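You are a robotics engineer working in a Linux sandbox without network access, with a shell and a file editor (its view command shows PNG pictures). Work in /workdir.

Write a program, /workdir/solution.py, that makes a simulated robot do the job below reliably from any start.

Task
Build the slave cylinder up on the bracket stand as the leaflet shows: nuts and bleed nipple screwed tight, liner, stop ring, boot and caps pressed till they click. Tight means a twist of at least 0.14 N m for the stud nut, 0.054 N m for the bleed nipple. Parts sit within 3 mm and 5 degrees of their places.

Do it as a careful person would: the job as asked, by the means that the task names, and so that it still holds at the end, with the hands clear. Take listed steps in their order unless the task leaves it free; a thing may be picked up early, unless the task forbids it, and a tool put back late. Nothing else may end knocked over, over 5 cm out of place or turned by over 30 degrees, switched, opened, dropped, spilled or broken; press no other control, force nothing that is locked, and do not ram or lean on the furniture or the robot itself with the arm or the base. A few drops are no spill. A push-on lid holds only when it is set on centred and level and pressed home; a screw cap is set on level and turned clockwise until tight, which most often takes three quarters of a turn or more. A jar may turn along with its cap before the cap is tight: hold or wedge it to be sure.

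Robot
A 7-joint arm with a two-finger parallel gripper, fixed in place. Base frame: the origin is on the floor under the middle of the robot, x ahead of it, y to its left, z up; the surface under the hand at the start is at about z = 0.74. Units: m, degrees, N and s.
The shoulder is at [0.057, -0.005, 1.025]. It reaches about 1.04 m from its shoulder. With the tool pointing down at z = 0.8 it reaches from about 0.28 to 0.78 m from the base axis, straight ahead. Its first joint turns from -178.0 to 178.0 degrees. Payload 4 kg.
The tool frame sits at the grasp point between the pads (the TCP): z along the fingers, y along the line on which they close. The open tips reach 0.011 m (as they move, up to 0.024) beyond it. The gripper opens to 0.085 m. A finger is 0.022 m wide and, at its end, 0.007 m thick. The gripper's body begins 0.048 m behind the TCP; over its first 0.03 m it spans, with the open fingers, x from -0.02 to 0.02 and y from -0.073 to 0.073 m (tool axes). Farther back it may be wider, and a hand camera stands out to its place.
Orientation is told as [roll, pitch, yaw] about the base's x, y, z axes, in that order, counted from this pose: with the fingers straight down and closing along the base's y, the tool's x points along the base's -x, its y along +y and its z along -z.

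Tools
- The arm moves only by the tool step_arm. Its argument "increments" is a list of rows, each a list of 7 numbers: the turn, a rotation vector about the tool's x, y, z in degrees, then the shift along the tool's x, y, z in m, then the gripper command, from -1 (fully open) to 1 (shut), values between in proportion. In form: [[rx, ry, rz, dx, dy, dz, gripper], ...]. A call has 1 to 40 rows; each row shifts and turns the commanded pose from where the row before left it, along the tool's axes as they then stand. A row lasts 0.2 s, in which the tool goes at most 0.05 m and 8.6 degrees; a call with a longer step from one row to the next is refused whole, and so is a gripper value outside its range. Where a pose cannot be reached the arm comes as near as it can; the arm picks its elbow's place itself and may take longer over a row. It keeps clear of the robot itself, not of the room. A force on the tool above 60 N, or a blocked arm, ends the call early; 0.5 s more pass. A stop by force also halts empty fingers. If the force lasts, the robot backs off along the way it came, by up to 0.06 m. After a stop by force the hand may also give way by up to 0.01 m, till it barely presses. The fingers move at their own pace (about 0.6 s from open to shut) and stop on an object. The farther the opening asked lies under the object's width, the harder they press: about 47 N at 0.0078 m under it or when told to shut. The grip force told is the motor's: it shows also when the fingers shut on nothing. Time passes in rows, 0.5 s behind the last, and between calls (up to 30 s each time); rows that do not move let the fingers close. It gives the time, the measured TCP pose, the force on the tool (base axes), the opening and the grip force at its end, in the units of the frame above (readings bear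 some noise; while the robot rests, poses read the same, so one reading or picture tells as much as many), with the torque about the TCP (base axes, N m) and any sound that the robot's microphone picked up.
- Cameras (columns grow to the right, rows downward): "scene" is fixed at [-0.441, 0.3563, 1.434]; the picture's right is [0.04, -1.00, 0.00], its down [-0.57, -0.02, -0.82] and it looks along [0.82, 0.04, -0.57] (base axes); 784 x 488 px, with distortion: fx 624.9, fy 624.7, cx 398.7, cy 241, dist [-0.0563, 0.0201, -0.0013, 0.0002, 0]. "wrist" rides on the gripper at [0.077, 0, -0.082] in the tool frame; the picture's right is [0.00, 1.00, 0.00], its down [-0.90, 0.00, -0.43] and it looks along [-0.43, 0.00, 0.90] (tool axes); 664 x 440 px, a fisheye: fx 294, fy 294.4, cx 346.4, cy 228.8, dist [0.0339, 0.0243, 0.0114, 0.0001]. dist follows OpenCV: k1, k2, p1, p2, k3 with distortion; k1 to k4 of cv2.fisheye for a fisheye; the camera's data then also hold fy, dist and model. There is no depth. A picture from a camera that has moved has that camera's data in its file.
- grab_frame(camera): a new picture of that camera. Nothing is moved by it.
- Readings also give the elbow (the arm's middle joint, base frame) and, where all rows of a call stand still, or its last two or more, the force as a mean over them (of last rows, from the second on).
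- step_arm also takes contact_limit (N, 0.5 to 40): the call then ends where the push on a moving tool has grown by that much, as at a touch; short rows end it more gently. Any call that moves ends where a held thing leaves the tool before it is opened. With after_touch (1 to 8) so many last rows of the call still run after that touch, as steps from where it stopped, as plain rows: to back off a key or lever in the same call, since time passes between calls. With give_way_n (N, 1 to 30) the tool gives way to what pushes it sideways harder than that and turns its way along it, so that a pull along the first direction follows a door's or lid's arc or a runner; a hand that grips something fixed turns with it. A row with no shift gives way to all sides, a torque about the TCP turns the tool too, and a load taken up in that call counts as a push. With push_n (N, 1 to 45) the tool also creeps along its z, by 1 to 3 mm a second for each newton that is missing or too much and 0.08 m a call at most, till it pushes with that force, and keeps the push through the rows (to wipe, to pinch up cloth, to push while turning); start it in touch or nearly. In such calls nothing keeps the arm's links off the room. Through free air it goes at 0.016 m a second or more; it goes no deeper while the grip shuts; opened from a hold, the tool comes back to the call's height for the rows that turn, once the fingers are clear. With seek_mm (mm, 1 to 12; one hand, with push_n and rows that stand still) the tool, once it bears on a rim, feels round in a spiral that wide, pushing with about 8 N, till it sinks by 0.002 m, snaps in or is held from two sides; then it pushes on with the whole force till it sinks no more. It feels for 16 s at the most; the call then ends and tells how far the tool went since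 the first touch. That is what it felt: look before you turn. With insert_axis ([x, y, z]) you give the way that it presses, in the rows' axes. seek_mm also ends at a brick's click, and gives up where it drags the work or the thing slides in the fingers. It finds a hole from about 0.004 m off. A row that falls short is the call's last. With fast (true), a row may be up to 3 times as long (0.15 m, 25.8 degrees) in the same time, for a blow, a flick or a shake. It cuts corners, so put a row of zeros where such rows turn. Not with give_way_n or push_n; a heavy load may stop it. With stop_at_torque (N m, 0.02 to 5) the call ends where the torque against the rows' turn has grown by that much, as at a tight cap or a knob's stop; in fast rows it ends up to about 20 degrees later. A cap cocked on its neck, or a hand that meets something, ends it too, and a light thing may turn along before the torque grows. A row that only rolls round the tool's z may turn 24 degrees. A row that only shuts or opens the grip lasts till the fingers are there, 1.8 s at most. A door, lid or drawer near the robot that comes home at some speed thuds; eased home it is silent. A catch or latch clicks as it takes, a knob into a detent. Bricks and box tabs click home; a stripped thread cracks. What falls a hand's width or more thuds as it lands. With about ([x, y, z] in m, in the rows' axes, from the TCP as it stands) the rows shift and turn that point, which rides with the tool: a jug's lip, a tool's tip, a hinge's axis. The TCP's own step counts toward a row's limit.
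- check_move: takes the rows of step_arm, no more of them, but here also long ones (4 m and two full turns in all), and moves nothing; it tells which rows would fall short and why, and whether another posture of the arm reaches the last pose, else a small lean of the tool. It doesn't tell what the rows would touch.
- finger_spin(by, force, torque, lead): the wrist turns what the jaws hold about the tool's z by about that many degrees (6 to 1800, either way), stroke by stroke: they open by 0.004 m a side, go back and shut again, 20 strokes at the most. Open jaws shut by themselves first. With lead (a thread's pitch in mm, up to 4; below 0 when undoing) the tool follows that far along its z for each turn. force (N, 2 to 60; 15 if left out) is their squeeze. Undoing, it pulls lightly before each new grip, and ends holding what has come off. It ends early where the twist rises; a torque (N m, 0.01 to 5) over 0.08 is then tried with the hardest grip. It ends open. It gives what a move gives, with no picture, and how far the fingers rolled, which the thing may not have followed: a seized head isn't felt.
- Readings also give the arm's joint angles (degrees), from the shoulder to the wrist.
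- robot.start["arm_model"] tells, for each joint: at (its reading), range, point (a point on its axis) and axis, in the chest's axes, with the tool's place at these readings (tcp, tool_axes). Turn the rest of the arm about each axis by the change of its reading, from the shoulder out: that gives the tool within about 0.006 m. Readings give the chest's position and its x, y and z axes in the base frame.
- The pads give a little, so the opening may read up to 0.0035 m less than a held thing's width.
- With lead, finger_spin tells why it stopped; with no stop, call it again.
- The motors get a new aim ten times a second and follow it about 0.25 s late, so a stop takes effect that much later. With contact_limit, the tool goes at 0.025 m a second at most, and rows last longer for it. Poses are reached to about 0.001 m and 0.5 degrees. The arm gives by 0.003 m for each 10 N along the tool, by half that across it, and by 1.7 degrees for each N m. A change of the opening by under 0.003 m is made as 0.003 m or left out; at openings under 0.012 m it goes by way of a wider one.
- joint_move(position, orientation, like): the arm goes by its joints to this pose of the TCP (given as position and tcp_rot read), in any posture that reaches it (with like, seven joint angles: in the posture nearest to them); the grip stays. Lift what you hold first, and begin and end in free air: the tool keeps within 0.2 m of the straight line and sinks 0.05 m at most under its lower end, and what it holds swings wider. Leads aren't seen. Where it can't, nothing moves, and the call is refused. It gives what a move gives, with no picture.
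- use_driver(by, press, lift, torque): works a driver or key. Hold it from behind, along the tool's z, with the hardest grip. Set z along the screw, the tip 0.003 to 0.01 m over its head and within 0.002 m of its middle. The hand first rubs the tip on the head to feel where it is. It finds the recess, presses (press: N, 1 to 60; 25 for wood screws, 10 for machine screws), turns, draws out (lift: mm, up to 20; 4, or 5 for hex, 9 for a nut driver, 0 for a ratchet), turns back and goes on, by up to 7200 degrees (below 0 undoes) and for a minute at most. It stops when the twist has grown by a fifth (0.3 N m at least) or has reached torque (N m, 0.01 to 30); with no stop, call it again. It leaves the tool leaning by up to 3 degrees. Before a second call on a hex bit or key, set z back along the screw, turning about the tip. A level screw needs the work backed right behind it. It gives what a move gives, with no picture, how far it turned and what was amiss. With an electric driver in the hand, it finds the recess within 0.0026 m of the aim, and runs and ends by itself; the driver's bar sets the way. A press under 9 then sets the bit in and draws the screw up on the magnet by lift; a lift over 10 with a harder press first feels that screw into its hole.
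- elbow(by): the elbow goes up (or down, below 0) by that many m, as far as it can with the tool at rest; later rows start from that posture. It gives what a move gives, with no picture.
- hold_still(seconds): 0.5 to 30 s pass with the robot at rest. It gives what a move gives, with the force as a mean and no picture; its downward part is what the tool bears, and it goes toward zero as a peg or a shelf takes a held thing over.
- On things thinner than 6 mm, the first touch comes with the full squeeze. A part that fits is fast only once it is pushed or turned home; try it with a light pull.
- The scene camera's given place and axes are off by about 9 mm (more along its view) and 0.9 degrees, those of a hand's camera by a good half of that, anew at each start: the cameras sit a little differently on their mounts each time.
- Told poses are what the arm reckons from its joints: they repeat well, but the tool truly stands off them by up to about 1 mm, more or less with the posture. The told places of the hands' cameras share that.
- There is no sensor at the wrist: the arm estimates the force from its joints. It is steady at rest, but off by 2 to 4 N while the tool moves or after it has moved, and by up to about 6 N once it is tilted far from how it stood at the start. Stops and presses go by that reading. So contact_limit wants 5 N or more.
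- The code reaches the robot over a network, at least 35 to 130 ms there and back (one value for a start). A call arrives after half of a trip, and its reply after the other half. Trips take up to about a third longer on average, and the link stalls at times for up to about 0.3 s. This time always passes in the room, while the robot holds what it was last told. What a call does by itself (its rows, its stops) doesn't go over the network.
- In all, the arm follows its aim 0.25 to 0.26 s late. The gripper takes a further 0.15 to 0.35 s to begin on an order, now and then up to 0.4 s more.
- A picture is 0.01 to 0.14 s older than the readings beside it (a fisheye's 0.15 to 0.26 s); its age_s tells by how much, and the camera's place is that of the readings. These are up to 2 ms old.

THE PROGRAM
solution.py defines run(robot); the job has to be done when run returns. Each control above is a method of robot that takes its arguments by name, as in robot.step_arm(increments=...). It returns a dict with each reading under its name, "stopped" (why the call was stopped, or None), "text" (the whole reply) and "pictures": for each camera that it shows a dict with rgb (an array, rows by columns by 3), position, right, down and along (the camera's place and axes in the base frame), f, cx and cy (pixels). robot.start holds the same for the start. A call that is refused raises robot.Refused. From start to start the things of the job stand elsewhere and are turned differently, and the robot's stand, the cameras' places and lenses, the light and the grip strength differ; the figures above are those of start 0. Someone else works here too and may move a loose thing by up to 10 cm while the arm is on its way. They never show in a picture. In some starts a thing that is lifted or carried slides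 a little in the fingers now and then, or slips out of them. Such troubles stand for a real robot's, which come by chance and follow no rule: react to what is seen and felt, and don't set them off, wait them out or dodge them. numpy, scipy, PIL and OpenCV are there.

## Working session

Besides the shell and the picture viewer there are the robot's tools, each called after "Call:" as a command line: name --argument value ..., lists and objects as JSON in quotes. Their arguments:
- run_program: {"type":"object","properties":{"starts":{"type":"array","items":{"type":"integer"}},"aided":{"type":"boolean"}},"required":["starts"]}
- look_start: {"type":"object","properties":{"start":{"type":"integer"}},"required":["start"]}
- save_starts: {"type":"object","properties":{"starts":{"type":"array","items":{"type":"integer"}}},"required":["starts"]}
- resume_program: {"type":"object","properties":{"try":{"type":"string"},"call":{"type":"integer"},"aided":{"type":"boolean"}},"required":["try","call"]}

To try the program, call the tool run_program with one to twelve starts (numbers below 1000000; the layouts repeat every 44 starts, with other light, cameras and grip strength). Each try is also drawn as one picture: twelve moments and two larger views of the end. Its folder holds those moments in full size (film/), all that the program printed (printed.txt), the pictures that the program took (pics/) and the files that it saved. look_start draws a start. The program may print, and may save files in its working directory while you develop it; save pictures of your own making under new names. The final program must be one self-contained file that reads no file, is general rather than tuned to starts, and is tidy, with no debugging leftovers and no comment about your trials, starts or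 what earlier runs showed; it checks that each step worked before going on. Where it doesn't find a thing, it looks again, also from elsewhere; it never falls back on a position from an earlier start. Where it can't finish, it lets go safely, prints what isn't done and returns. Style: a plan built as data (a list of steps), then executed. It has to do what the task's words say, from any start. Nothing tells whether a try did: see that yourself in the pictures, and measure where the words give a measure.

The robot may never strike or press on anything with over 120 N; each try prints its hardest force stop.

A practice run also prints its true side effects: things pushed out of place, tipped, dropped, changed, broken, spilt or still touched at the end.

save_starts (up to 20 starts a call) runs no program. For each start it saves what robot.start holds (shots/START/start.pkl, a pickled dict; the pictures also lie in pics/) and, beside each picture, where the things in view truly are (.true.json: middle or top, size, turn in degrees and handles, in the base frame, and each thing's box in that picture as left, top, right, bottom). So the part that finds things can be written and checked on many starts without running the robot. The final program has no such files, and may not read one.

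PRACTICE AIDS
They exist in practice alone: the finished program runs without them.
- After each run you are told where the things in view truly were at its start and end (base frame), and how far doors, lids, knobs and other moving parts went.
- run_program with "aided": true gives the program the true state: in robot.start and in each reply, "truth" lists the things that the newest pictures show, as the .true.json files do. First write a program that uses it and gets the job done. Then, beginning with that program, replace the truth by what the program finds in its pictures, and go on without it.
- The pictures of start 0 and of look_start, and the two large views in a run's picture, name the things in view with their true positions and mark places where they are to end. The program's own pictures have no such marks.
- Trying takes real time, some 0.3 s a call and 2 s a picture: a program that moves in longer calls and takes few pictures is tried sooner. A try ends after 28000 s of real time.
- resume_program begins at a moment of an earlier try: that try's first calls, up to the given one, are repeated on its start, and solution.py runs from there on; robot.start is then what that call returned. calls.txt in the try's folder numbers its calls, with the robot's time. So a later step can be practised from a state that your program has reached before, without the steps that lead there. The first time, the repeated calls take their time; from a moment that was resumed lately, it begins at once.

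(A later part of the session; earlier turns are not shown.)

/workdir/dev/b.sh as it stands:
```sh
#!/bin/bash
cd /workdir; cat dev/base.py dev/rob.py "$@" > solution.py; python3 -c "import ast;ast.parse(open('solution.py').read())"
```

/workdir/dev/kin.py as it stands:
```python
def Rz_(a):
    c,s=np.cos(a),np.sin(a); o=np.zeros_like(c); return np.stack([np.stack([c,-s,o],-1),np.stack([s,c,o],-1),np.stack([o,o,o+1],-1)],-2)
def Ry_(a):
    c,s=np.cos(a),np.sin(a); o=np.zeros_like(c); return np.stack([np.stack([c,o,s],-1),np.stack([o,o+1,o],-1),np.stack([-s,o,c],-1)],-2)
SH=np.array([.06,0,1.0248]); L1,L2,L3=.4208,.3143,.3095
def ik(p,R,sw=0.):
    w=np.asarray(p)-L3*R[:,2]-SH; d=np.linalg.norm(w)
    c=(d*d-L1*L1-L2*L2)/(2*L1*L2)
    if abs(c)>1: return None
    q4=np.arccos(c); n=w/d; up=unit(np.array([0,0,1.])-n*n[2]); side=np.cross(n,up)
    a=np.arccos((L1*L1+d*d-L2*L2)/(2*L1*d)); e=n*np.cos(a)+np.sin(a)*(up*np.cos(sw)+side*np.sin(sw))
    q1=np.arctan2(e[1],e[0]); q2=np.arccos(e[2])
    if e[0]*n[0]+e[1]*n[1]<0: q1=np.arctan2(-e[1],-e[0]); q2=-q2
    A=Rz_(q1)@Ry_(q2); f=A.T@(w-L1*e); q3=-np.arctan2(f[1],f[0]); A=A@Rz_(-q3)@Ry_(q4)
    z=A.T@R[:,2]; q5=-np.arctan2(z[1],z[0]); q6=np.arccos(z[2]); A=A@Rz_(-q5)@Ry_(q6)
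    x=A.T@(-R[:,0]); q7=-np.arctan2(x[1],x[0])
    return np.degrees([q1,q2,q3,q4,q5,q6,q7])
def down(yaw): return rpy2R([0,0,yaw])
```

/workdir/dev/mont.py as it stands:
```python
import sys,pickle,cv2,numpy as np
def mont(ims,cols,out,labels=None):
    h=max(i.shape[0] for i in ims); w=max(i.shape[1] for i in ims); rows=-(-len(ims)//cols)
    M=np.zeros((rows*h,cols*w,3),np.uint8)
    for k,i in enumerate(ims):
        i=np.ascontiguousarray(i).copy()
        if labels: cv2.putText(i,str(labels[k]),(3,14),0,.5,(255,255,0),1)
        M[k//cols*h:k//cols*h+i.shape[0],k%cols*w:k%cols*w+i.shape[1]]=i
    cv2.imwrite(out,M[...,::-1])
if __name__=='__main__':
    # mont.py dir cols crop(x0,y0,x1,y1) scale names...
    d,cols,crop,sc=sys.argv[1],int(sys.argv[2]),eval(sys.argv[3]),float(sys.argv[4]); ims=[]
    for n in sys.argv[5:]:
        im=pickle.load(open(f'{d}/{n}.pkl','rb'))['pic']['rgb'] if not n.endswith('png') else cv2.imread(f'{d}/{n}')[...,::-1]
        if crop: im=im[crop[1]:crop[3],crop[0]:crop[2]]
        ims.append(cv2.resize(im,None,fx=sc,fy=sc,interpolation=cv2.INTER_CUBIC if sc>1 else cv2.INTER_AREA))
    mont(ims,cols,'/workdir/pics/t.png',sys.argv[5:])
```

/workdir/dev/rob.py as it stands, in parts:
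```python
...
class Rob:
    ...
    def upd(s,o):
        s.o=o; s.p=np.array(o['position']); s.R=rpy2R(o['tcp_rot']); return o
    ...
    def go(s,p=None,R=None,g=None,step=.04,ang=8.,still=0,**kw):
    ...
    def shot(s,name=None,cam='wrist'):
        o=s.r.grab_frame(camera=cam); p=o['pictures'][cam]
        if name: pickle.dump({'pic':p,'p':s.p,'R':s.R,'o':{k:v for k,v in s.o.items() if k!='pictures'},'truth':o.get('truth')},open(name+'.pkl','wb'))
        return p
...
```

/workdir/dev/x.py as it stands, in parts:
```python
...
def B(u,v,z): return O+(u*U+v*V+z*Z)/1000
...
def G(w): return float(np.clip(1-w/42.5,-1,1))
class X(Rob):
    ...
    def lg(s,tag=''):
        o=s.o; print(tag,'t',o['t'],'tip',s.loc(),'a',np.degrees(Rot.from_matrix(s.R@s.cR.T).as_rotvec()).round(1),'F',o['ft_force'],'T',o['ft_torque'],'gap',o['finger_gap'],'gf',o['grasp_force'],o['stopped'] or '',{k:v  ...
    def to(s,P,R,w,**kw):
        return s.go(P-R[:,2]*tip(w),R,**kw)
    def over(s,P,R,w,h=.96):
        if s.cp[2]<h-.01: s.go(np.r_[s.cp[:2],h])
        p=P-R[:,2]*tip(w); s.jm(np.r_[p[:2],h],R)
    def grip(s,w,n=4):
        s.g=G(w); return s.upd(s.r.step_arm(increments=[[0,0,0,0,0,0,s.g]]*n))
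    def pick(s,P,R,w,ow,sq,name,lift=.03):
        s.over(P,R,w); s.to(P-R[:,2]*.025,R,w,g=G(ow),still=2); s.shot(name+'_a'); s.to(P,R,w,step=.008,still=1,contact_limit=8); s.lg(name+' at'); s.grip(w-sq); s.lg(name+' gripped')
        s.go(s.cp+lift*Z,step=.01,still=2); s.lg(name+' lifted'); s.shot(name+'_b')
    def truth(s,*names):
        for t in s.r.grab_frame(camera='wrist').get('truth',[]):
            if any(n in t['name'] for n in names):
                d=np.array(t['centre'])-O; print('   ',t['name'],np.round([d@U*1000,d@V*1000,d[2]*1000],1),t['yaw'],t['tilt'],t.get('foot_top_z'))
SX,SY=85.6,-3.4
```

```bash
cd /workdir; cut -c1-220 runs/010_start3/printed.txt | head -20; python3 dev/mont.py runs/010_start3 3 "(100,100,560,440)" 1.4 gasket_a gasket_b gasket_c gasket_d gasket_e liner_a liner_b
```

```text
touch 80 t 16.4 tip [   0.42 -149.66   -0.43] a [-0.1  0.1  0.2] F [-0.2, -0.2, 1.5] T [0.07, -0.26, -0.03] gap 0.0803 gf 0.2 stopped in row 16: the force on the tool changed by as much as was asked; the commanded pose n
touch 50 t 24.8 tip [   0.21 -149.64   -0.27] a [-0.1  0.1  0.2] F [0.9, -0.6, 1.4] T [0.21, 0.16, -0.08] gap 0.0505 gf 0.0 stopped in row 15: the force on the tool changed by as much as was asked; the commanded pose now
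touch 25 t 33.0 tip [ 1.4000e-01 -1.5015e+02 -2.6000e-01] a [-0.1  0.1  0.2] F [-1.1, -0.1, 2.7] T [0.16, -0.1, 0.11] gap 0.0252 gf 0.1 stopped in row 13: the force on the tool changed by as much as was asked; the comman
touch 0 t 40.7 tip [ 7.1000e-01 -1.5015e+02 -1.5000e-01] a [-0.1  0.1  0.2] F [2.3, 0.8, 2.8] T [-0.1, 0.44, -0.07] gap 0.0 gf 33.1 stopped in row 12: the force on the tool changed by as much as was asked; the commanded 
gasket at t 49.9 tip [-305.44   35.14    8.12] a [-0.2  0.1  0.2] F [1.0, 0.8, 1.8] T [-0.02, 0.14, -0.04] gap 0.0661 gf 0.1  
gasket gripped t 51.8 tip [-305.47   35.17    4.72] a [ 0.2 -0.2  0.2] F [-0.1, -0.3, 1.6] T [0.28, -0.02, -0.01] gap 0.0499 gf 16.9  
gasket lifted t 53.6 tip [-304.84   34.81   34.72] a [ 0.2 -0.2  0.2] F [-0.3, 0.2, 0.7] T [0.09, -0.02, 0.04] gap 0.0499 gf 16.8  
above t 59.6 tip [85.63 -3.8  91.72] a [-0.1  0.1  0.2] F [0.8, -0.7, 2.5] T [0.15, 0.05, 0.01] gap 0.0499 gf 16.7  
down t 62.5 tip [85.84 -3.59 67.82] a [-0.1  0.1  0.2] F [1.2, -0.8, 1.7] T [0.2, 0.16, 0.02] gap 0.0499 gf 16.6 stopped in row 9: the force on the tool changed by as much as was asked; the commanded pose now lies on the
    flange gasket [89.1 -2.7 68.6] -45.0 0 [0.82, 0.821]
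liner at t 74.5 tip [-185.05   31.25   26.15] a [-0.2  0.2  0.2] F [1.9, -0.2, 0.9] T [-0.05, 0.23, 0.01] gap 0.0853 gf 0.4 stopped in row 4: the force on the tool changed by as much as was asked; the commanded pose now 
liner gripped t 76.4 tip [-184.91   30.64   23.33] a [-0.3  0.3  0.2] F [3.2, 0.9, 3.6] T [0.11, 0.28, -0.01] gap 0.076 gf 0.1  
liner lifted t 78.2 tip [-185.19   29.31   52.43] a [-0.1  0.1  0.2] F [-0.2, 0.0, 0.5] T [0.0, -0.01, 0.08] gap 0.076 gf 0.1  
above t 83.2 tip [-25.88  -3.6   79.83] a [-0.1  0.1  0.2] F [0.6, -0.2, -0.3] T [0.04, 0.14, -0.02] gap 0.076 gf 0.0  
down t 85.1 tip [-25.74  -4.17  67.63] a [-0.1  0.1  0.2] F [0.2, 0.0, 0.2] T [0.18, 0.01, -0.01] gap 0.076 gf 0.1  
    steel liner [-185.3   29.8    7.7] -45.0 0 [0.752, 0.768]
touch t 95.0 tip [-25.74  -3.47  65.39] a [-0.1  0.1  0.2] F [0.0, 0.3, 1.9] T [0.1, 0.02, 0.02] gap 0.0621 gf 0.0  
press t 96.1 tip [-25.67  -3.26  64.09] a [-0.1  0.1  0.2] F [0.0, 0.2, 1.1] T [0.12, -0.09, 0.0] gap 0.0621 gf 0.1  
press t 97.1 tip [-25.74  -3.33  62.29] a [-0.1  0.1  0.2] F [0.1, 0.5, 0.2] T [0.08, 0.01, 0.03] gap 0.0621 gf 0.1  
press t 98.1 tip [-25.74  -3.16  61.89] a [-0.1  0.1  0.2] F [0.3, 0.1, 1.6] T [0.18, 0.03, 0.05] gap 0.0621 gf 0.3  
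```

View /workdir/pics/t.png

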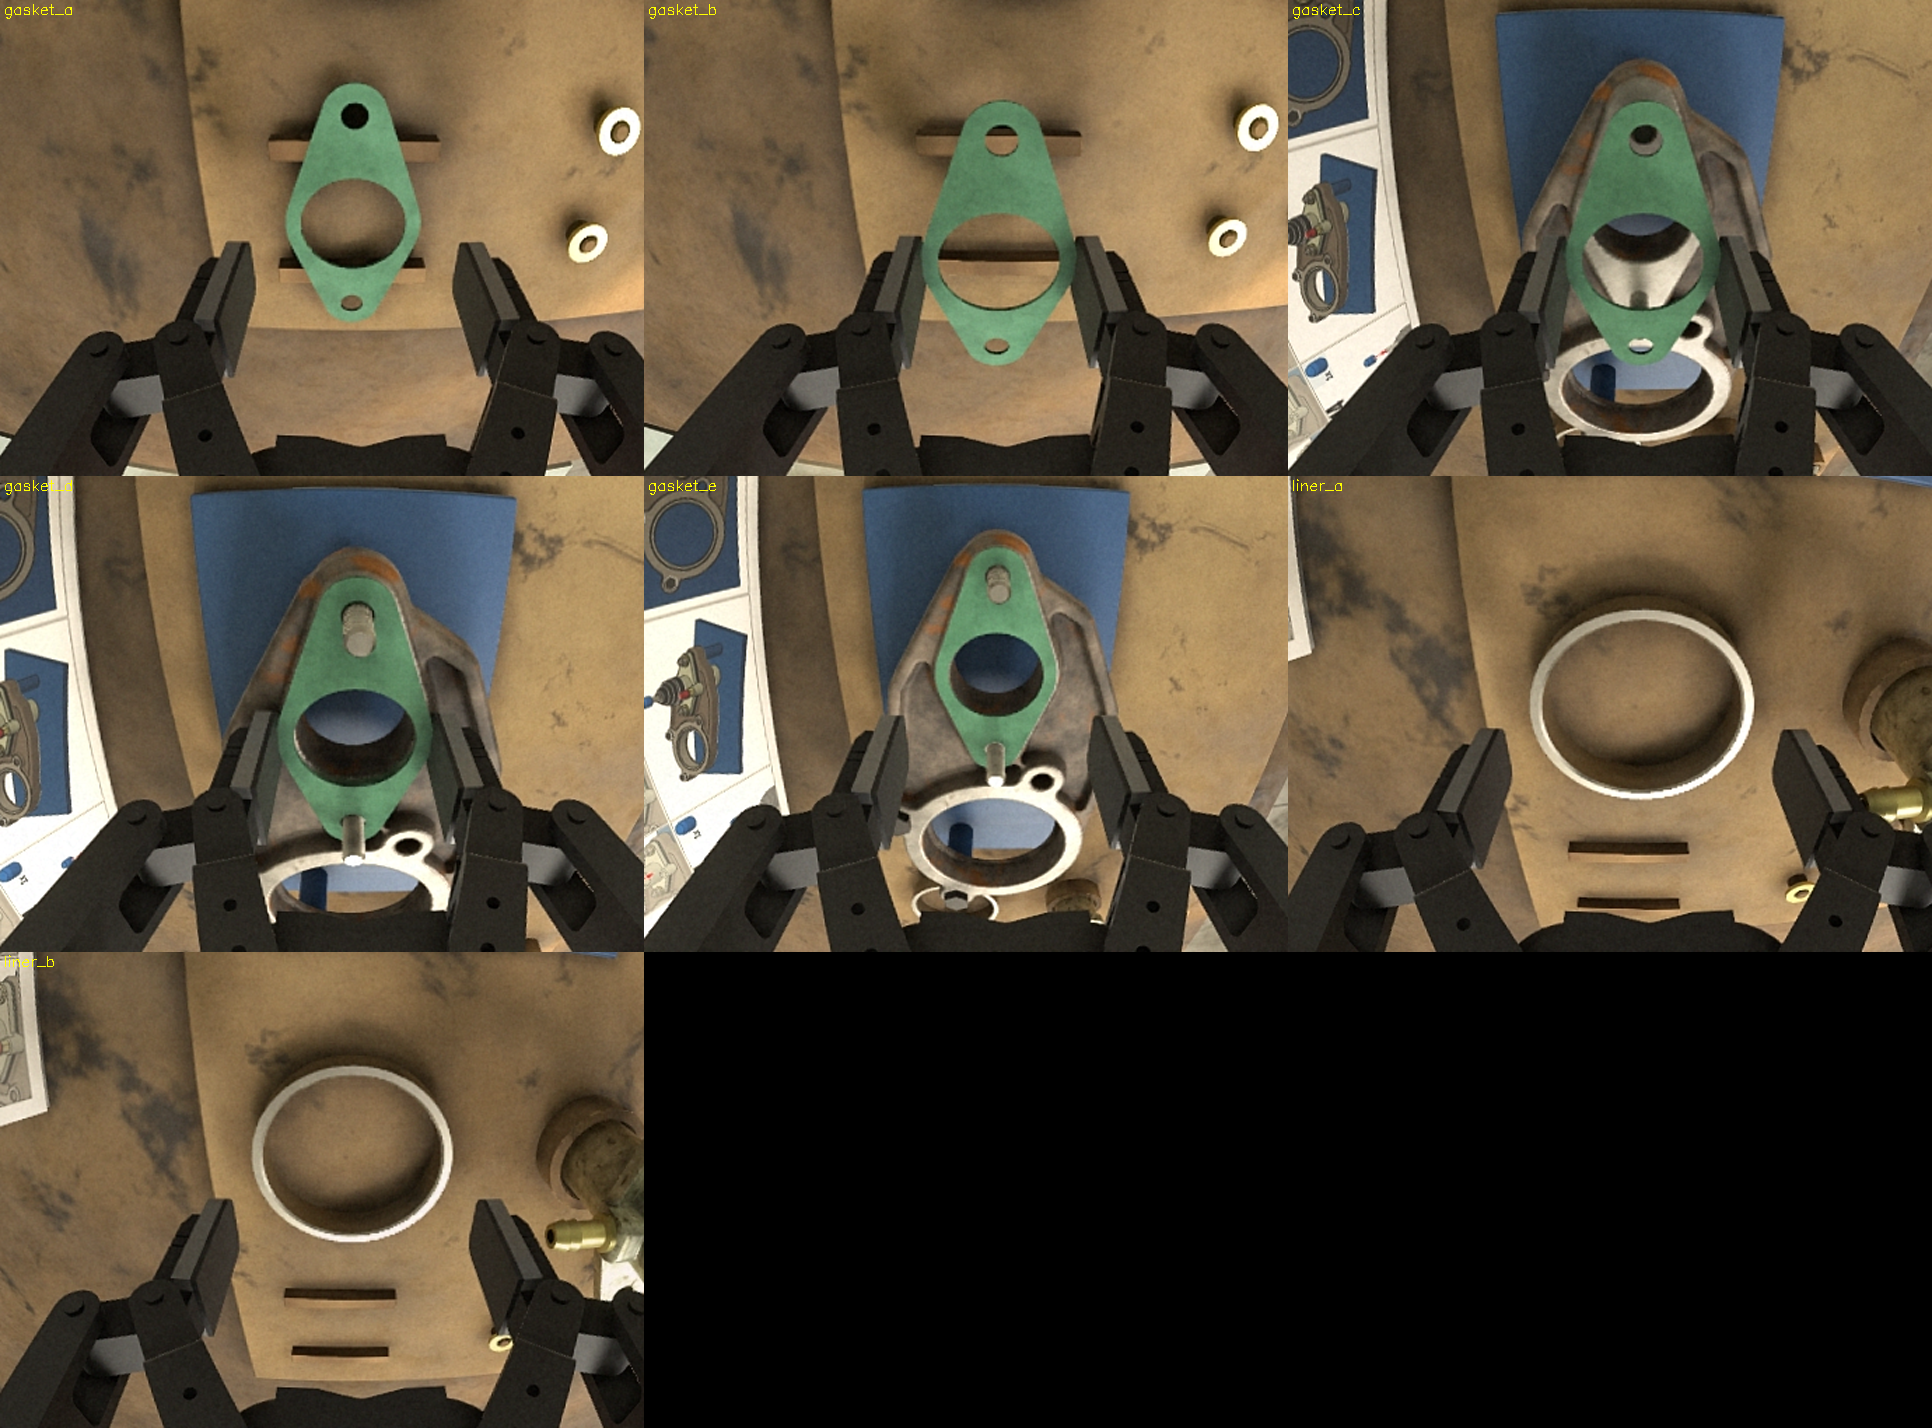

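```bash
cd /workdir/dev; cat > e6.py <<'E'
def run(robot):
    r=X(robot)
    R=down(135)
    r.pick(B(-305.1,35,5),R,50,66,2,'gasket')
    r.over(B(SX,SY,0),R,50); r.to(B(SX,SY,92),R,50,still=2); r.lg('above')
    r.to(B(SX,SY,66),R,50,step=.003,contact_limit=5); r.lg('down')
    r.grip(60); r.go(r.cp+.04*Z,still=2); r.truth('gasket')
    R=down(225)
    r.pick(B(-185,29.9,9),R,79.6,85,4,'liner')
    R=down(135)
    r.over(B(-25.4,-3.4,0),R,80); r.to(B(-25.4,-3.4,68+9+4),R,79.6,still=2); r.lg('above'); r.shot('liner_c')
    r.to(B(-25.4,-3.4,68+1),R,79.6,step=.002,contact_limit=8); r.lg('down'); r.go(still=2); r.shot('liner_d')
    r.grip(85); r.go(r.cp+.03*Z,still=2); r.shot('liner_e'); r.truth('liner'); r.grip(62)
    r.to(B(-25.4,-3.4,66),R,62,step=.002,contact_limit=8); r.lg('touch')
    for k in range(12):
        r.go(r.cp-.002*Z,still=1); r.lg('press')
        if r.o['ft_force'][2]>45 or 'click' in r.o['text']: break
    r.go(r.cp+.05*Z,still=2); r.shot('liner_f'); r.truth('liner')
    R=down(225)
    r.pick(B(-185.1,-80.1,68),R,36.5,50,8,'barrel',lift=.05)
    r.over(B(SX,SY,0),R,36.5,h=1.); r.to(B(SX,SY,68+68+4),R,36.5,still=2); r.lg('above'); r.shot('barrel_c')
    r.to(B(SX,SY,80),R,36.5,step=.003,contact_limit=8); r.lg('down'); r.go(still=2); r.shot('barrel_d')
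    r.grip(50); r.go(r.cp+.04*Z,still=2); r.shot('barrel_e'); r.truth('barrel')
E
sed -i 's/o\[.stopped.\] or ..,{k:v for k,v in o.items() if k not in KNOWN} or ..)/(o["stopped"] or "")[:60],{k:v for k,v in o.items() if k not in KNOWN and not k.startswith("stopped")} or "")/' x.py
./b.sh dev/kin.py dev/x.py dev/e6.py
```

```text
(no output)
```

Call:
run_program --starts '[3]' --aided true

```text
start 3: the program ran to its end; ended at 109 s after 69 calls; force stops 1, the hardest at 60 N; side effects: none; picture: runs/011_start3/film.png
truly, at the start (base frame, m): flange gasket middle [0.199, 0.628, 0.761], turned -45.0 degrees; cylinder barrel middle [0.205, 0.464, 0.793], turned -45.0 degrees; thick washer middle [0.12, 0.566, 0.761], turned -45.0 degrees; thick washer middle [0.156, 0.53, 0.761], turned -45.0 degrees; return spring middle [0.709, 0.184, 0.769], turned 13.0 degrees; cup seal middle [0.517, 0.025, 0.757], turned -139.0 degrees; cylinder piston middle [0.522, 0.189, 0.765], turned -55.0 degrees; clutch rod middle [0.672, 0.17, 0.789], turned -45.0 degrees; steel liner middle [0.279, 0.541, 0.76], turned -45.0 degrees; stud nut middle [0.081, 0.527, 0.763], turned -45.0 degrees; stud nut middle [0.117, 0.491, 0.763], turned -45.0 degrees; brass stop ring middle [0.556, 0.282, 0.756], turned 135.0 degrees; bleed nipple middle [0.601, 0.265, 0.758], turned -110.0 degrees; red dust cap middle [0.546, -0.073, 0.746], turned -91.0 degrees; rubber boot middle [0.668, 0.072, 0.77], turned -166.0 degrees; blue rod tip middle [0.636, 0.154, 0.76], turned -76.0 degrees
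truly, at the end (base frame, m): flange gasket middle [0.449, 0.325, 0.821], turned -45.0 degrees; cylinder barrel middle [0.451, 0.327, 0.81], turned -45.0 degrees; thick washer middle [0.12, 0.566, 0.761], turned -45.0 degrees; thick washer middle [0.155, 0.53, 0.761], turned -45.0 degrees; return spring middle [0.708, 0.184, 0.769], turned 13.0 degrees; cup seal middle [0.517, 0.025, 0.757], turned -139.0 degrees; cylinder piston middle [0.522, 0.189, 0.765], turned -55.0 degrees; clutch rod middle [0.672, 0.17, 0.789], turned -45.0 degrees; steel liner middle [0.369, 0.404, 0.812], turned -135.0 degrees; stud nut middle [0.081, 0.527, 0.763], turned -45.0 degrees; stud nut middle [0.117, 0.491, 0.763], turned -45.0 degrees; brass stop ring middle [0.556, 0.282, 0.756], turned 135.0 degrees; bleed nipple middle [0.601, 0.265, 0.758], turned -110.0 degrees; red dust cap middle [0.546, -0.073, 0.746], turned -91.0 degrees; rubber boot middle [0.667, 0.072, 0.77], turned -166.0 degrees; blue rod tip middle [0.636, 0.154, 0.76], turned -76.0 degrees
11.2] T [0.09, 0.06, -0.02] gap 0.0629 gf 2.2  
press t 65.7 tip [-25.42  -2.18  68.66] a [0.1 0.  0.1] F [-1.3, -1.7, 14.4] T [0.06, 0.1, -0.02] gap 0.0632 gf 3.4  
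press t 67.4 tip [-25.28   0.28  66.56] a [ 0.8 -0.7 -0. ] F [1.3, 0.4, 12.8] T [0.42, -0.16, 0.15] gap 0.0603 gf 3.4  {'heard': 'snap'}
press t 68.9 tip [-25.21   1.6   65.55] a [ 1.1 -1.  -0. ] F [2.2, 0.8, 13.9] T [0.37, -0.51, 0.15] gap 0.0615 gf 4.2  
press t 70.0 tip [-25.21   3.25  65.2 ] a [ 1.3 -1.2 -0. ] F [3.7, 1.3, 15.9] T [0.55, -0.51, 0.06] gap 0.0621 gf 5.5  
press t 71.0 tip [-25.13   3.81  64.95] a [ 1.5 -1.3 -0. ] F [3.7, 1.0, 15.3] T [0.68, -0.5, 0.05] gap 0.0623 gf 6.5  
press t 72.0 tip [-25.28   5.45  64.2 ] a [ 1.7 -1.6 -0. ] F [5.6, 3.0, 17.3] T [0.6, -0.45, 0.1] gap 0.0629 gf 7.9  
press t 73.0 tip [-25.31   7.35  63.08] a [ 1.9 -1.6 -0. ] F [6.1, 5.8, 18.1] T [0.34, -0.52, 0.1] gap 0.0632 gf 8.8  
press t 74.5 tip [-25.13   7.78  62.18] a [ 1.9 -1.8 -0. ] F [7.1, 5.2, 19.4] T [0.51, -0.46, 0.15] gap 0.0655 gf 9.5  
press t 75.6 tip [-25.13   9.22  61.28] a [ 2.  -1.8 -0. ] F [8.8, 5.8, 19.3] T [0.66, -0.33, 0.23] gap 0.0655 gf 10.2  
press t 76.6 tip [-25.34  10.34  60.44] a [ 2.1 -2.  -0. ] F [9.9, 7.9, 20.6] T [0.56, -0.43, 0.23] gap 0.0661 gf 11.6  
press t 78.0 tip [-25.14   5.14  55.65] a [ 1.3 -1.5  0. ] F [-0.5, -3.1, 2.2] T [0.2, 0.09, 0.06] gap 0.0635 gf 0.1 stopped in row 2: the force on the tool passed its limit at  {'stops so far': '1, the hardest at 60 N'}
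    steel liner [-24.7  -3.4  59.7] -135.0 0 [0.804, 0.82]
barrel at t 88.7 tip [-185.09  -80.48   69.83] a [-0.1 -0.1  0. ] F [-0.1, 0.6, 2.0] T [0.01, -0.03, -0.11] gap 0.0505 gf 0.3  {'stops so far': '1, the hardest at 60 N'}
barrel gripped t 90.9 tip [-184.58  -80.48   68.07] a [-0.2 -0.2  0. ] F [2.2, -1.3, 2.7] T [0.0, 0.02, -0.02] gap 0.0371 gf 38.7  {'stops so far': '1, the hardest at 60 N'}
barrel lifted t 93.2 tip [-185.15  -80.13  117.37] a [-0.1 -0.1  0. ] F [0.4, -0.1, -5.0] T [0.08, 0.1, -0.08] gap 0.0371 gf 38.8  {'stops so far': '1, the hardest at 60 N'}
above t 98.6 tip [ 85.6   -3.41 139.77] a [-0.1 -0.1  0. ] F [0.9, -1.7, -4.7] T [0.3, 0.12, -0.07] gap 0.0371 gf 38.8  {'stops so far': '1, the hardest at 60 N'}
down t 103.7 tip [85.6  -3.27 85.37] a [-0.1 -0.1  0. ] F [0.4, -0.6, -2.4] T [0.2, 0.0, 0.02] gap 0.0371 gf 39.2 stopped in row 21: the force on the tool changed by as much  {'stops so far': '1, the hardest at 60 N'}
    cylinder barrel [87.7  0.1 57.7] -45.0 0 [0.769, 0.851]
```

```bash
cd /workdir; cut -c1-250 runs/011_start3/printed.txt; python3 dev/mont.py runs/011_start3 3 "(100,100,560,440)" 1.4 liner_b liner_c liner_e liner_f barrel_a barrel_b barrel_c barrel_d barrel_e
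```

```text
gasket at t 15.3 tip [-304.72   34.39    8.3 ] a [-0.   0.1  0.2] F [0.6, -0.4, 0.3] T [0.03, 0.04, 0.05] gap 0.0664 gf 0.1  
gasket gripped t 17.4 tip [-304.66   34.46    4.92] a [-0.   0.1  0.2] F [0.6, -0.1, 0.6] T [0.0, 0.04, 0.06] gap 0.0499 gf 16.7  
gasket lifted t 19.2 tip [-305.15   35.09   34.82] a [-0.   0.1  0.2] F [0.3, 0.7, 0.3] T [0.01, 0.0, -0.22] gap 0.0499 gf 16.2  
above t 25.2 tip [85.95 -3.3  91.62] a [-0.   0.1  0.2] F [-0.8, -0.8, 1.3] T [0.27, -0.08, -0.01] gap 0.0499 gf 16.4  
down t 27.6 tip [85.52 -3.97 67.72] a [0.1 0.1 0.2] F [-1.7, -1.4, 5.5] T [0.22, -0.13, -0.09] gap 0.0499 gf 16.5  
    flange gasket [87.  -3.4 68.6] -45.0 0 [0.82, 0.821]
liner at t 40.6 tip [-185.24   29.54   11.05] a [-0.1 -0.1  0.1] F [0.9, -0.3, 1.2] T [0.1, 0.08, 0.0] gap 0.0853 gf 0.1  
liner gripped t 42.3 tip [-185.17   29.61    8.87] a [-0.1 -0.1  0.1] F [1.1, -0.1, 1.4] T [0.08, 0.04, 0.08] gap 0.0795 gf 17.9  
liner lifted t 44.1 tip [-184.96   29.83   38.97] a [-0.1 -0.1  0.1] F [1.4, 0.0, -1.1] T [0.08, 0.25, -0.01] gap 0.0795 gf 17.4  
above t 51.8 tip [-25.03  -3.27  80.37] a [0.  0.  0.1] F [-1.0, -0.9, 0.4] T [0.1, -0.22, 0.06] gap 0.0795 gf 18.1  
down t 53.8 tip [-25.67  -3.2   68.87] a [0.  0.  0.1] F [0.3, -0.1, -0.6] T [0.2, -0.06, -0.03] gap 0.0795 gf 17.6  
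    steel liner [-25.5  -2.7  60.6] -135.0 0 [0.805, 0.821]
touch t 63.7 tip [-24.99  -2.88  68.74] a [0.1 0.  0.1] F [-0.3, 0.2, 7.1] T [0.11, 0.06, -0.01] gap 0.0623 gf 0.2  
press t 64.7 tip [-25.03  -2.28  68.69] a [0.  0.  0.1] F [-1.1, -1.4, 11.2] T [0.09, 0.06, -0.02] gap 0.0629 gf 2.2  
press t 65.7 tip [-25.42  -2.18  68.66] a [0.1 0.  0.1] F [-1.3, -1.7, 14.4] T [0.06, 0.1, -0.02] gap 0.0632 gf 3.4  
press t 67.4 tip [-25.28   0.28  66.56] a [ 0.8 -0.7 -0. ] F [1.3, 0.4, 12.8] T [0.42, -0.16, 0.15] gap 0.0603 gf 3.4  {'heard': 'snap'}
press t 68.9 tip [-25.21   1.6   65.55] a [ 1.1 -1.  -0. ] F [2.2, 0.8, 13.9] T [0.37, -0.51, 0.15] gap 0.0615 gf 4.2  
press t 70.0 tip [-25.21   3.25  65.2 ] a [ 1.3 -1.2 -0. ] F [3.7, 1.3, 15.9] T [0.55, -0.51, 0.06] gap 0.0621 gf 5.5  
press t 71.0 tip [-25.13   3.81  64.95] a [ 1.5 -1.3 -0. ] F [3.7, 1.0, 15.3] T [0.68, -0.5, 0.05] gap 0.0623 gf 6.5  
press t 72.0 tip [-25.28   5.45  64.2 ] a [ 1.7 -1.6 -0. ] F [5.6, 3.0, 17.3] T [0.6, -0.45, 0.1] gap 0.0629 gf 7.9  
press t 73.0 tip [-25.31   7.35  63.08] a [ 1.9 -1.6 -0. ] F [6.1, 5.8, 18.1] T [0.34, -0.52, 0.1] gap 0.0632 gf 8.8  
press t 74.5 tip [-25.13   7.78  62.18] a [ 1.9 -1.8 -0. ] F [7.1, 5.2, 19.4] T [0.51, -0.46, 0.15] gap 0.0655 gf 9.5  
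press t 75.6 tip [-25.13   9.22  61.28] a [ 2.  -1.8 -0. ] F [8.8, 5.8, 19.3] T [0.66, -0.33, 0.23] gap 0.0655 gf 10.2  
press t 76.6 tip [-25.34  10.34  60.44] a [ 2.1 -2.  -0. ] F [9.9, 7.9, 20.6] T [0.56, -0.43, 0.23] gap 0.0661 gf 11.6  
press t 78.0 tip [-25.14   5.14  55.65] a [ 1.3 -1.5  0. ] F [-0.5, -3.1, 2.2] T [0.2, 0.09, 0.06] gap 0.0635 gf 0.1 stopped in row 2: the force on the tool passed its limit at  {'stops so far': '1, the hardest at 60 N'}
    steel liner [-24.7  -3.4  59.7] -135.0 0 [0.804, 0.82]
barrel at t 88.7 tip [-185.09  -80.48   69.83] a [-0.1 -0.1  0. ] F [-0.1, 0.6, 2.0] T [0.01, -0.03, -0.11] gap 0.0505 gf 0.3  {'stops so far': '1, the hardest at 60 N'}
barrel gripped t 90.9 tip [-184.58  -80.48   68.07] a [-0.2 -0.2  0. ] F [2.2, -1.3, 2.7] T [0.0, 0.02, -0.02] gap 0.0371 gf 38.7  {'stops so far': '1, the hardest at 60 N'}
barrel lifted t 93.2 tip [-185.15  -80.13  117.37] a [-0.1 -0.1  0. ] F [0.4, -0.1, -5.0] T [0.08, 0.1, -0.08] gap 0.0371 gf 38.8  {'stops so far': '1, the hardest at 60 N'}
above t 98.6 tip [ 85.6   -3.41 139.77] a [-0.1 -0.1  0. ] F [0.9, -1.7, -4.7] T [0.3, 0.12, -0.07] gap 0.0371 gf 38.8  {'stops so far': '1, the hardest at 60 N'}
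down t 103.7 tip [85.6  -3.27 85.37] a [-0.1 -0.1  0. ] F [0.4, -0.6, -2.4] T [0.2, 0.0, 0.02] gap 0.0371 gf 39.2 stopped in row 21: the force on the tool changed by as much  {'stops so far': '1, the hardest at 60 N'}
    cylinder barrel [87.7  0.1 57.7] -45.0 0 [0.769, 0.851]
```

View /workdir/pics/t.png

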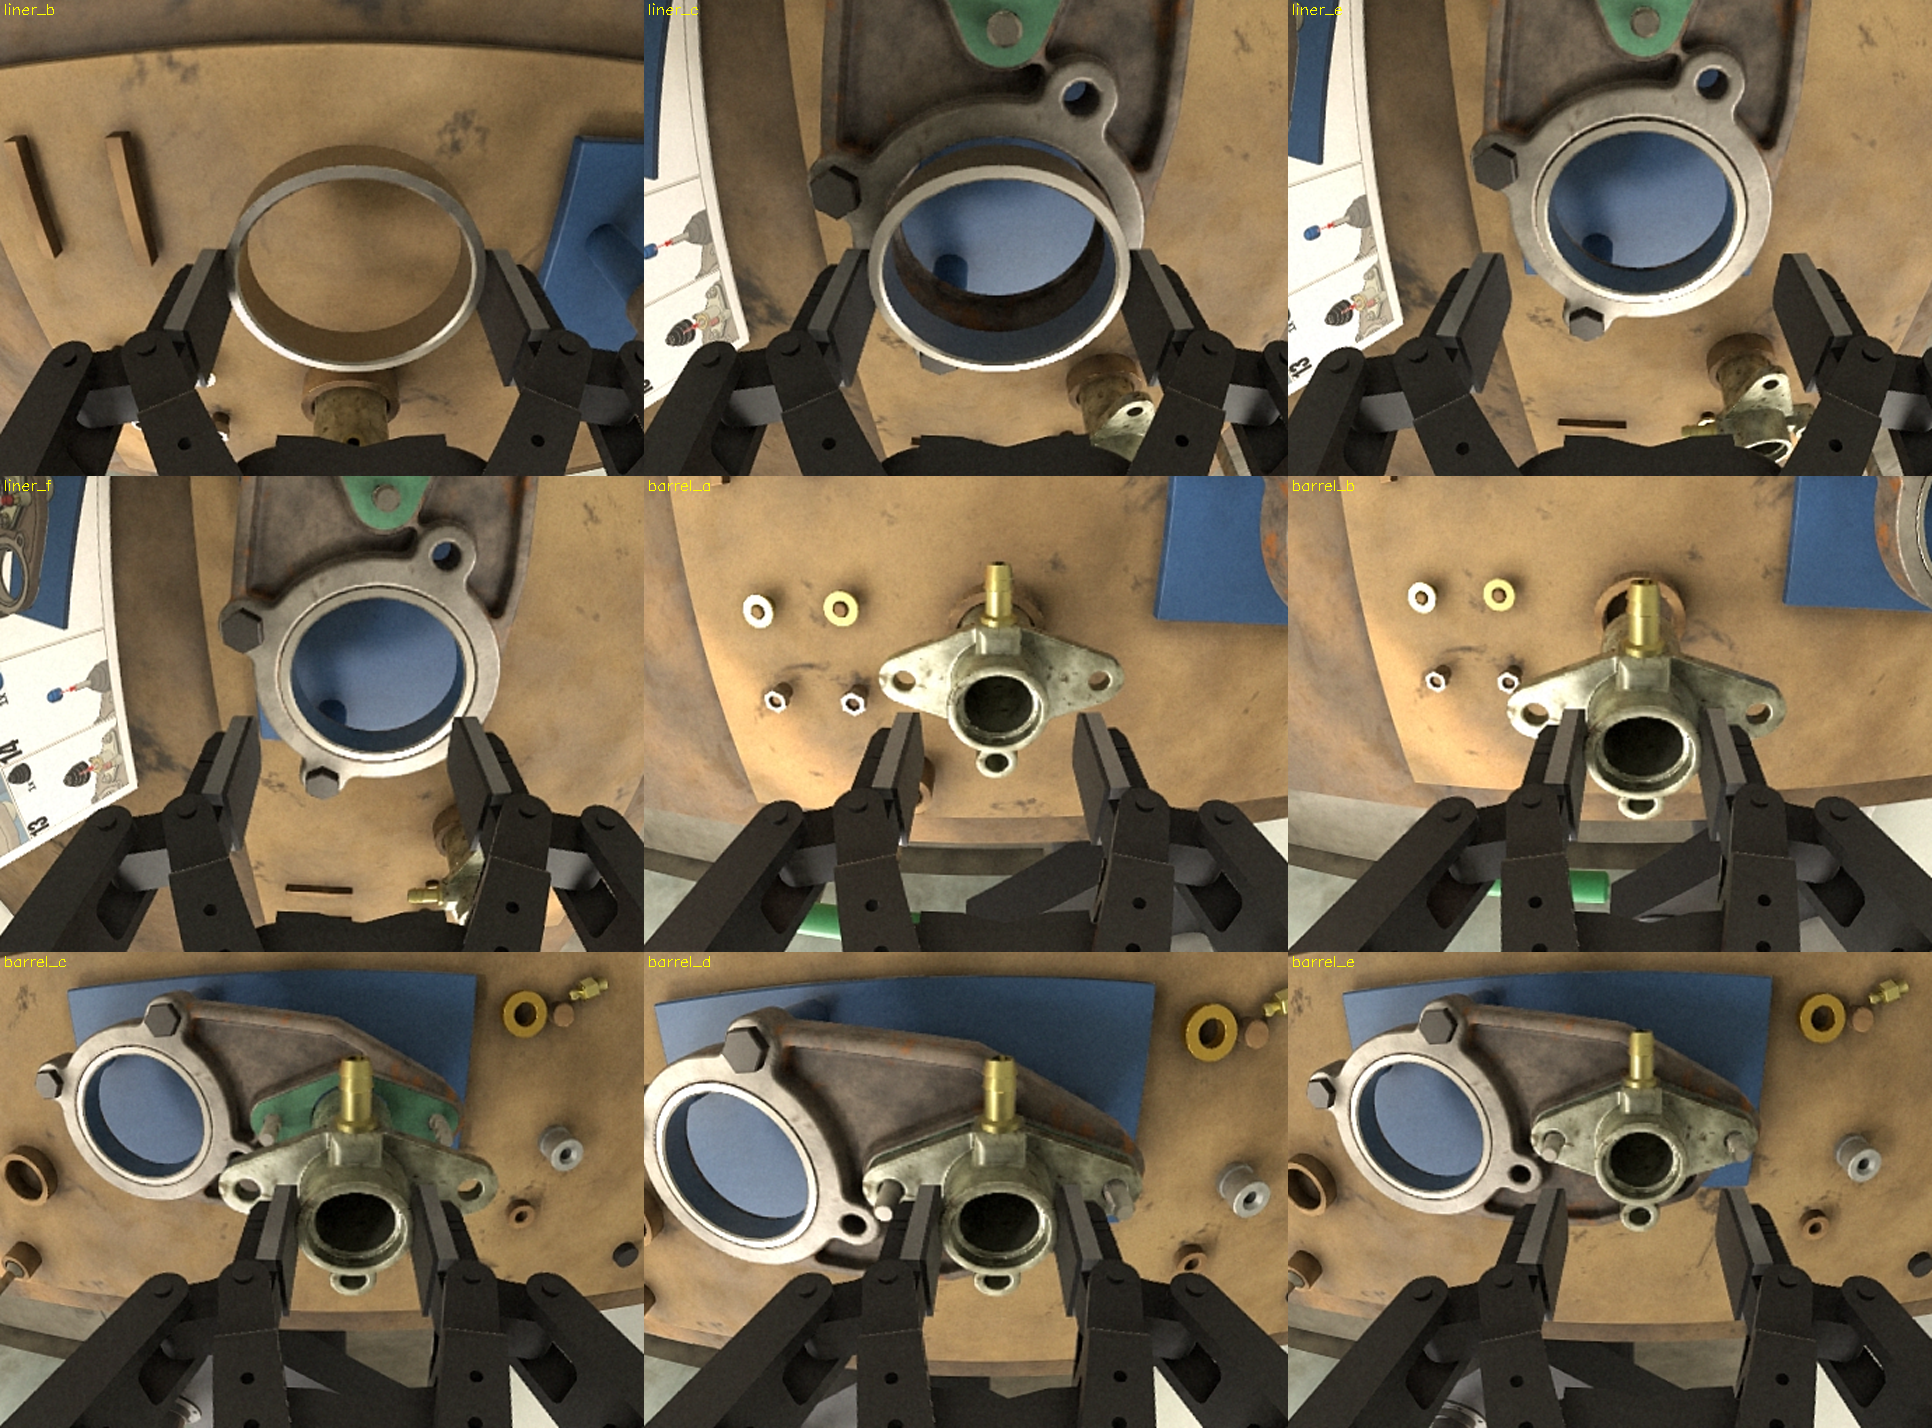

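```bash
cd /workdir/dev; tail -3 ../runs/011_start3/calls.txt | cut -c1-200; sed -i "s/not k.startswith(\"stopped\")/not k.startswith(\"stop\")/" x.py; cat > e7.py <<'E'
def run(robot):
    r=X(robot); r.g=G(50); np.set_printoptions(suppress=True)
    for k,(u,du) in enumerate(((-265,42),(-315,-38))):
        R=down(135)
        r.pick(B(u,-65,6.5),R,19,30,3,f'washer{k}')
        r.over(B(SX+du,SY,0),R,19); r.to(B(SX+du,SY,92),R,19,still=2); r.lg('above'); r.shot(f'washer{k}_c')
        r.to(B(SX+du,SY,78),R,19,step=.003,contact_limit=5); r.lg('down')
        r.grip(26); r.go(r.cp+.04*Z,still=2); r.shot(f'washer{k}_e'); r.truth('washer')
    r.pick(B(-265,-120,9),down(225),13,26,4,'nut0')
    du=42
    r.over(B(SX+du,SY,0),R,13); r.to(B(SX+du,SY,95),R,13,still=2); r.lg('above'); r.shot('nut0_c')
    r.to(B(SX+du,SY,80),R,13,step=.002,contact_limit=5); r.lg('down'); r.truth('nut')
    for k in range(4):
        o=r.upd(robot.finger_spin(by=60 if k<2 else 360,lead=1.25)); r.lg('spin'); print(o['text'][:400], o['tcp_rot']); r.shot(f'spin{k}'); r.truth('nut')
E
./b.sh dev/kin.py dev/x.py dev/e7.py
```

```text
67 108.3 s step_arm
68 108.4 s grab_frame
69 108.5 s grab_frame
```

Call:
resume_program --try "011_start3" --call 69 --aided true

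```text
start 3: the program ran to its end; ended at 258 s after 60 calls; force stops 1, the hardest at 60 N; side effects: none; picture: runs/012_start3/film.png
truly, at the start (base frame, m): flange gasket middle [0.199, 0.628, 0.761], turned -45.0 degrees; cylinder barrel middle [0.205, 0.464, 0.793], turned -45.0 degrees; thick washer middle [0.12, 0.566, 0.761], turned -45.0 degrees; thick washer middle [0.156, 0.53, 0.761], turned -45.0 degrees; return spring middle [0.709, 0.184, 0.769], turned 13.0 degrees; cup seal middle [0.517, 0.025, 0.757], turned -139.0 degrees; cylinder piston middle [0.522, 0.189, 0.765], turned -55.0 degrees; clutch rod middle [0.672, 0.17, 0.789], turned -45.0 degrees; steel liner middle [0.279, 0.541, 0.76], turned -45.0 degrees; stud nut middle [0.081, 0.527, 0.763], turned -45.0 degrees; stud nut middle [0.117, 0.491, 0.763], turned -45.0 degrees; brass stop ring middle [0.556, 0.282, 0.756], turned 135.0 degrees; bleed nipple middle [0.601, 0.265, 0.758], turned -110.0 degrees; red dust cap middle [0.546, -0.073, 0.746], turned -91.0 degrees; rubber boot middle [0.668, 0.072, 0.77], turned -166.0 degrees; blue rod tip middle [0.636, 0.154, 0.76], turned -76.0 degrees
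truly, at the end (base frame, m): flange gasket middle [0.448, 0.325, 0.821], turned -45.0 degrees; cylinder barrel middle [0.45, 0.327, 0.81], turned -45.0 degrees; thick washer middle [0.42, 0.353, 0.83], turned -46.0 degrees; thick washer middle [0.477, 0.296, 0.83], turned -45.0 degrees; return spring middle [0.708, 0.184, 0.769], turned 13.0 degrees; cup seal middle [0.517, 0.025, 0.757], turned -139.0 degrees; cylinder piston middle [0.522, 0.189, 0.765], turned -55.0 degrees; clutch rod middle [0.672, 0.17, 0.789], turned -45.0 degrees; steel liner middle [0.369, 0.404, 0.812], turned -135.0 degrees; stud nut middle [0.081, 0.527, 0.763], turned -45.0 degrees; stud nut middle [0.477, 0.296, 0.839], turned 105.0 degrees; brass stop ring middle [0.556, 0.282, 0.756], turned 135.0 degrees; bleed nipple middle [0.601, 0.265, 0.758], turned -110.0 degrees; red dust cap middle [0.546, -0.073, 0.746], turned -91.0 degrees; rubber boot middle [0.667, 0.072, 0.77], turned -166.0 degrees; blue rod tip middle [0.636, 0.154, 0.76], turned -76.0 degrees
] gap 0.02 gf 0.1  {'fingers rolled': 60.0, 'strokes': 1}
t: 187.4
position: [0.4771, 0.2958, 0.8632]
tcp_rot: [-0.1, 0.0, 75.1]
ft_force: [0.3, -0.6, 1.5]
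mean force: [0.33, -0.81, 1.49]
ft_torque: [0.2, 0.13, -0.01]
finger_gap: 0.02
grasp_force: 0.1
joint angles: [47.5, 38.4, 20.0, 89.0, -14.9, 55.2, -127.9]
elbow: [0.242, 0.19, 1.353]
chest position: [-0.0, 0.0, 1.0248]
chest axes: [[1.0, 0.0, 0.0], [0.0, 1.0, 0.0], [0.0, 0.0, 1.0]]
stops so far: 1, t [-0.1, 0.0, 75.1]
    stud nut [-315.4 -120.1   10.7] -45.0 0 [0.76, 0.766]
    stud nut [128.   -3.4  88.6] 165.0 0 [0.838, 0.845]
spin t 194.1 tip [127.95  -3.5   86.7 ] a [  -0.    -0.1 -119.8] F [0.9, 1.9, 1.3] T [-0.11, 0.07, 0.0] gap 0.02 gf 0.1  {'fingers rolled': 60.0, 'strokes': 1}
t: 194.1
position: [0.4769, 0.296, 0.8631]
tcp_rot: [-0.1, 0.0, 15.2]
ft_force: [0.9, 1.9, 1.3]
mean force: [0.86, 1.87, 1.15]
ft_torque: [-0.11, 0.07, 0.0]
finger_gap: 0.02
grasp_force: 0.1
joint angles: [59.3, 42.3, 40.6, 89.4, -30.3, 59.8, -175.3]
elbow: [0.2121, 0.242, 1.3331]
chest position: [-0.0, 0.0, 1.0248]
chest axes: [[1.0, 0.0, 0.0], [0.0, 1.0, 0.0], [0.0, 0.0, 1.0]]
stops so far: 1, t [-0.1, 0.0, 15.2]
    stud nut [128.   -3.4  88.6] 105.0 0 [0.838, 0.844]
spin t 225.5 tip [127.81  -3.61  85.3 ] a [  -0.1   -0.4 -120.2] F [1.2, 0.0, 0.2] T [0.1, 0.15, -0.18] gap 0.02 gf 0.1  {'fingers rolled': 360.0, 'strokes': 3}
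t: 225.5
position: [0.4767, 0.2961, 0.8617]
tcp_rot: [-0.3, 0.0, 14.8]
ft_force: [1.2, 0.0, 0.2]
mean force: [1.29, 0.04, 0.16]
ft_torque: [0.1, 0.15, -0.18]
finger_gap: 0.02
grasp_force: 0.1
joint angles: [60.1, 42.8, 42.1, 89.6, -31.3, 60.0, -174.9]
elbow: [0.21, 0.2472, 1.331]
chest position: [-0.0, 0.0, 1.0248]
chest axes: [[1.0, 0.0, 0.0], [0.0, 1.0, 0.0], [0.0, 0.0, 1.0]]
stops so far: 1, th [-0.3, 0.0, 14.8]
    stud nut [128.   -3.4  87.6] 105.0 0 [0.837, 0.843]
spin t 257.2 tip [128.04  -3.39  84.2 ] a [   0.1   -0.1 -120.2] F [0.3, -0.8, 0.7] T [0.21, 0.0, -0.01] gap 0.02 gf 0.1  {'fingers rolled': 360.0, 'strokes': 3}
t: 257.2
position: [0.477, 0.296, 0.8606]
tcp_rot: [-0.1, -0.1, 14.8]
ft_force: [0.3, -0.8, 0.7]
mean force: [0.32, -0.75, 0.7]
ft_torque: [0.21, 0.0, -0.01]
finger_gap: 0.02
grasp_force: 0.1
joint angles: [60.3, 43.0, 42.6, 89.7, -32.1, 60.0, -174.2]
elbow: [0.2099, 0.2488, 1.329]
chest position: [-0.0, 0.0, 1.0248]
chest axes: [[1.0, 0.0, 0.0], [0.0, 1.0, 0.0], [0.0, 0.0, 1.0]]
stops so far: 1,  [-0.1, -0.1, 14.8]
    stud nut [128.   -3.4  86.6] 105.0 0 [0.835, 0.842]
```

```bash
cd /workdir; grep -v '^[a-z_ ]*: ' runs/012_start3/printed.txt | cut -c1-200 | head -32; python3 dev/mont.py runs/012_start3 4 "(220,180,470,400)" 2 washer0_a washer0_b washer0_c washer0_e washer1_c washer1_e nut0_a nut0_b nut0_c spin0 spin1 spin3
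```

```text
washer0 at t 120.7 tip [-264.97  -65.21    7.17] a [0.1 0.1 0.1] F [0.3, -0.4, 2.8] T [0.2, -0.03, 0.08] gap 0.0299 gf 0.1  
washer0 gripped t 122.7 tip [-265.01  -65.07    6.76] a [0.2 0.2 0.1] F [0.3, -0.4, 2.8] T [0.21, -0.02, 0.08] gap 0.0188 gf 17.6  
washer0 lifted t 124.5 tip [-265.39  -65.21   36.66] a [0.1 0.1 0.1] F [1.2, 0.6, 1.2] T [0.09, 0.21, -0.08] gap 0.0188 gf 16.7  
above t 130.7 tip [127.96  -3.8   91.96] a [-0.1 -0.   0.1] F [0.1, -0.3, 0.8] T [0.12, -0.05, 0.05] gap 0.0188 gf 16.8  
down t 132.4 tip [127.75  -3.45  77.56] a [-0.1 -0.   0.1] F [0.4, 0.2, 1.4] T [0.09, 0.05, -0.05] gap 0.0188 gf 17.4  
    thick washer [-315.4  -64.9    8.7] -45.0 0 [0.76, 0.762]
    thick washer [128.   -3.4  77.6] -45.0 0 [0.828, 0.831]
washer1 at t 144.1 tip [-314.79  -65.32    6.67] a [-0.2 -0.1 -0. ] F [0.2, 1.0, 0.7] T [-0.09, 0.09, 0.07] gap 0.0299 gf 0.1  
washer1 gripped t 146.0 tip [-314.83  -65.46    6.26] a [-0.1  0.  -0. ] F [0.1, 0.9, 0.7] T [-0.08, 0.09, 0.06] gap 0.0188 gf 17.3  
washer1 lifted t 147.8 tip [-314.62  -64.83   36.46] a [-0.1  0.  -0. ] F [0.8, -0.6, 1.0] T [0.25, 0.11, -0.03] gap 0.0188 gf 16.8  
above t 153.8 tip [47.56 -3.45 91.66] a [-0.1 -0.   0.1] F [0.6, -0.1, 2.0] T [0.03, 0.07, 0.0] gap 0.0188 gf 16.4  
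down t 155.6 tip [47.77 -3.24 77.86] a [-0.1 -0.   0.1] F [0.5, -0.3, 0.6] T [0.09, 0.07, -0.04] gap 0.0188 gf 17.5  
    thick washer [47.4 -3.4 77.6] -45.0 0 [0.828, 0.831]
    thick washer [128.   -3.4  77.6] -45.0 0 [0.828, 0.831]
nut0 at t 167.2 tip [-265.35 -119.94    8.7 ] a [ 0.1  0.1 -0.1] F [-0.1, 0.3, 1.9] T [0.2, 0.07, 0.1] gap 0.0261 gf 0.2  
nut0 gripped t 169.2 tip [-265.35 -119.94    8.45] a [ 0.1  0.1 -0.1] F [-0.1, 0.2, 2.2] T [0.19, 0.06, 0.08] gap 0.0128 gf 19.3  
nut0 lifted t 171.0 tip [-264.85 -119.87   38.85] a [ 0.1  0.1 -0.1] F [-0.1, -0.6, 0.3] T [0.32, 0.06, -0.14] gap 0.0128 gf 19.5  
above t 178.6 tip [127.31  -3.58  94.85] a [ 0.1 -0.  -0. ] F [-1.0, -0.8, 1.6] T [0.08, -0.18, -0.1] gap 0.0128 gf 19.1  
down t 180.9 tip [128.34  -3.3   86.85] a [ 0.1 -0.1  0. ] F [1.5, -0.8, 1.1] T [0.1, 0.19, -0.06] gap 0.0128 gf 19.8 stopped in row 7: the force on the tool changed by as much a 
    stud nut [128.   -3.4  89.6] -135.0 0 [0.838, 0.845]
spin t 187.4 tip [128.24  -3.46  86.8 ] a [  0.   -0.1 -59.9] F [0.3, -0.6, 1.5] T [0.2, 0.13, -0.01] gap 0.02 gf 0.1  {'fingers rolled': 60.0, 'strokes': 1}
    stud nut [-315.4 -120.1   10.7] -45.0 0 [0.76, 0.766]
    stud nut [128.   -3.4  88.6] 165.0 0 [0.838, 0.845]
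spin t 194.1 tip [127.95  -3.5   86.7 ] a [  -0.    -0.1 -119.8] F [0.9, 1.9, 1.3] T [-0.11, 0.07, 0.0] gap 0.02 gf 0.1  {'fingers rolled': 60.0, 'strokes': 1}
    stud nut [128.   -3.4  88.6] 105.0 0 [0.838, 0.844]
spin t 225.5 tip [127.81  -3.61  85.3 ] a [  -0.1   -0.4 -120.2] F [1.2, 0.0, 0.2] T [0.1, 0.15, -0.18] gap 0.02 gf 0.1  {'fingers rolled': 360.0, 'strokes': 3}
    stud nut [128.   -3.4  87.6] 105.0 0 [0.837, 0.843]
spin t 257.2 tip [128.04  -3.39  84.2 ] a [   0.1   -0.1 -120.2] F [0.3, -0.8, 0.7] T [0.21, 0.0, -0.01] gap 0.02 gf 0.1  {'fingers rolled': 360.0, 'strokes': 3}
    stud nut [128.   -3.4  86.6] 105.0 0 [0.835, 0.842]
```

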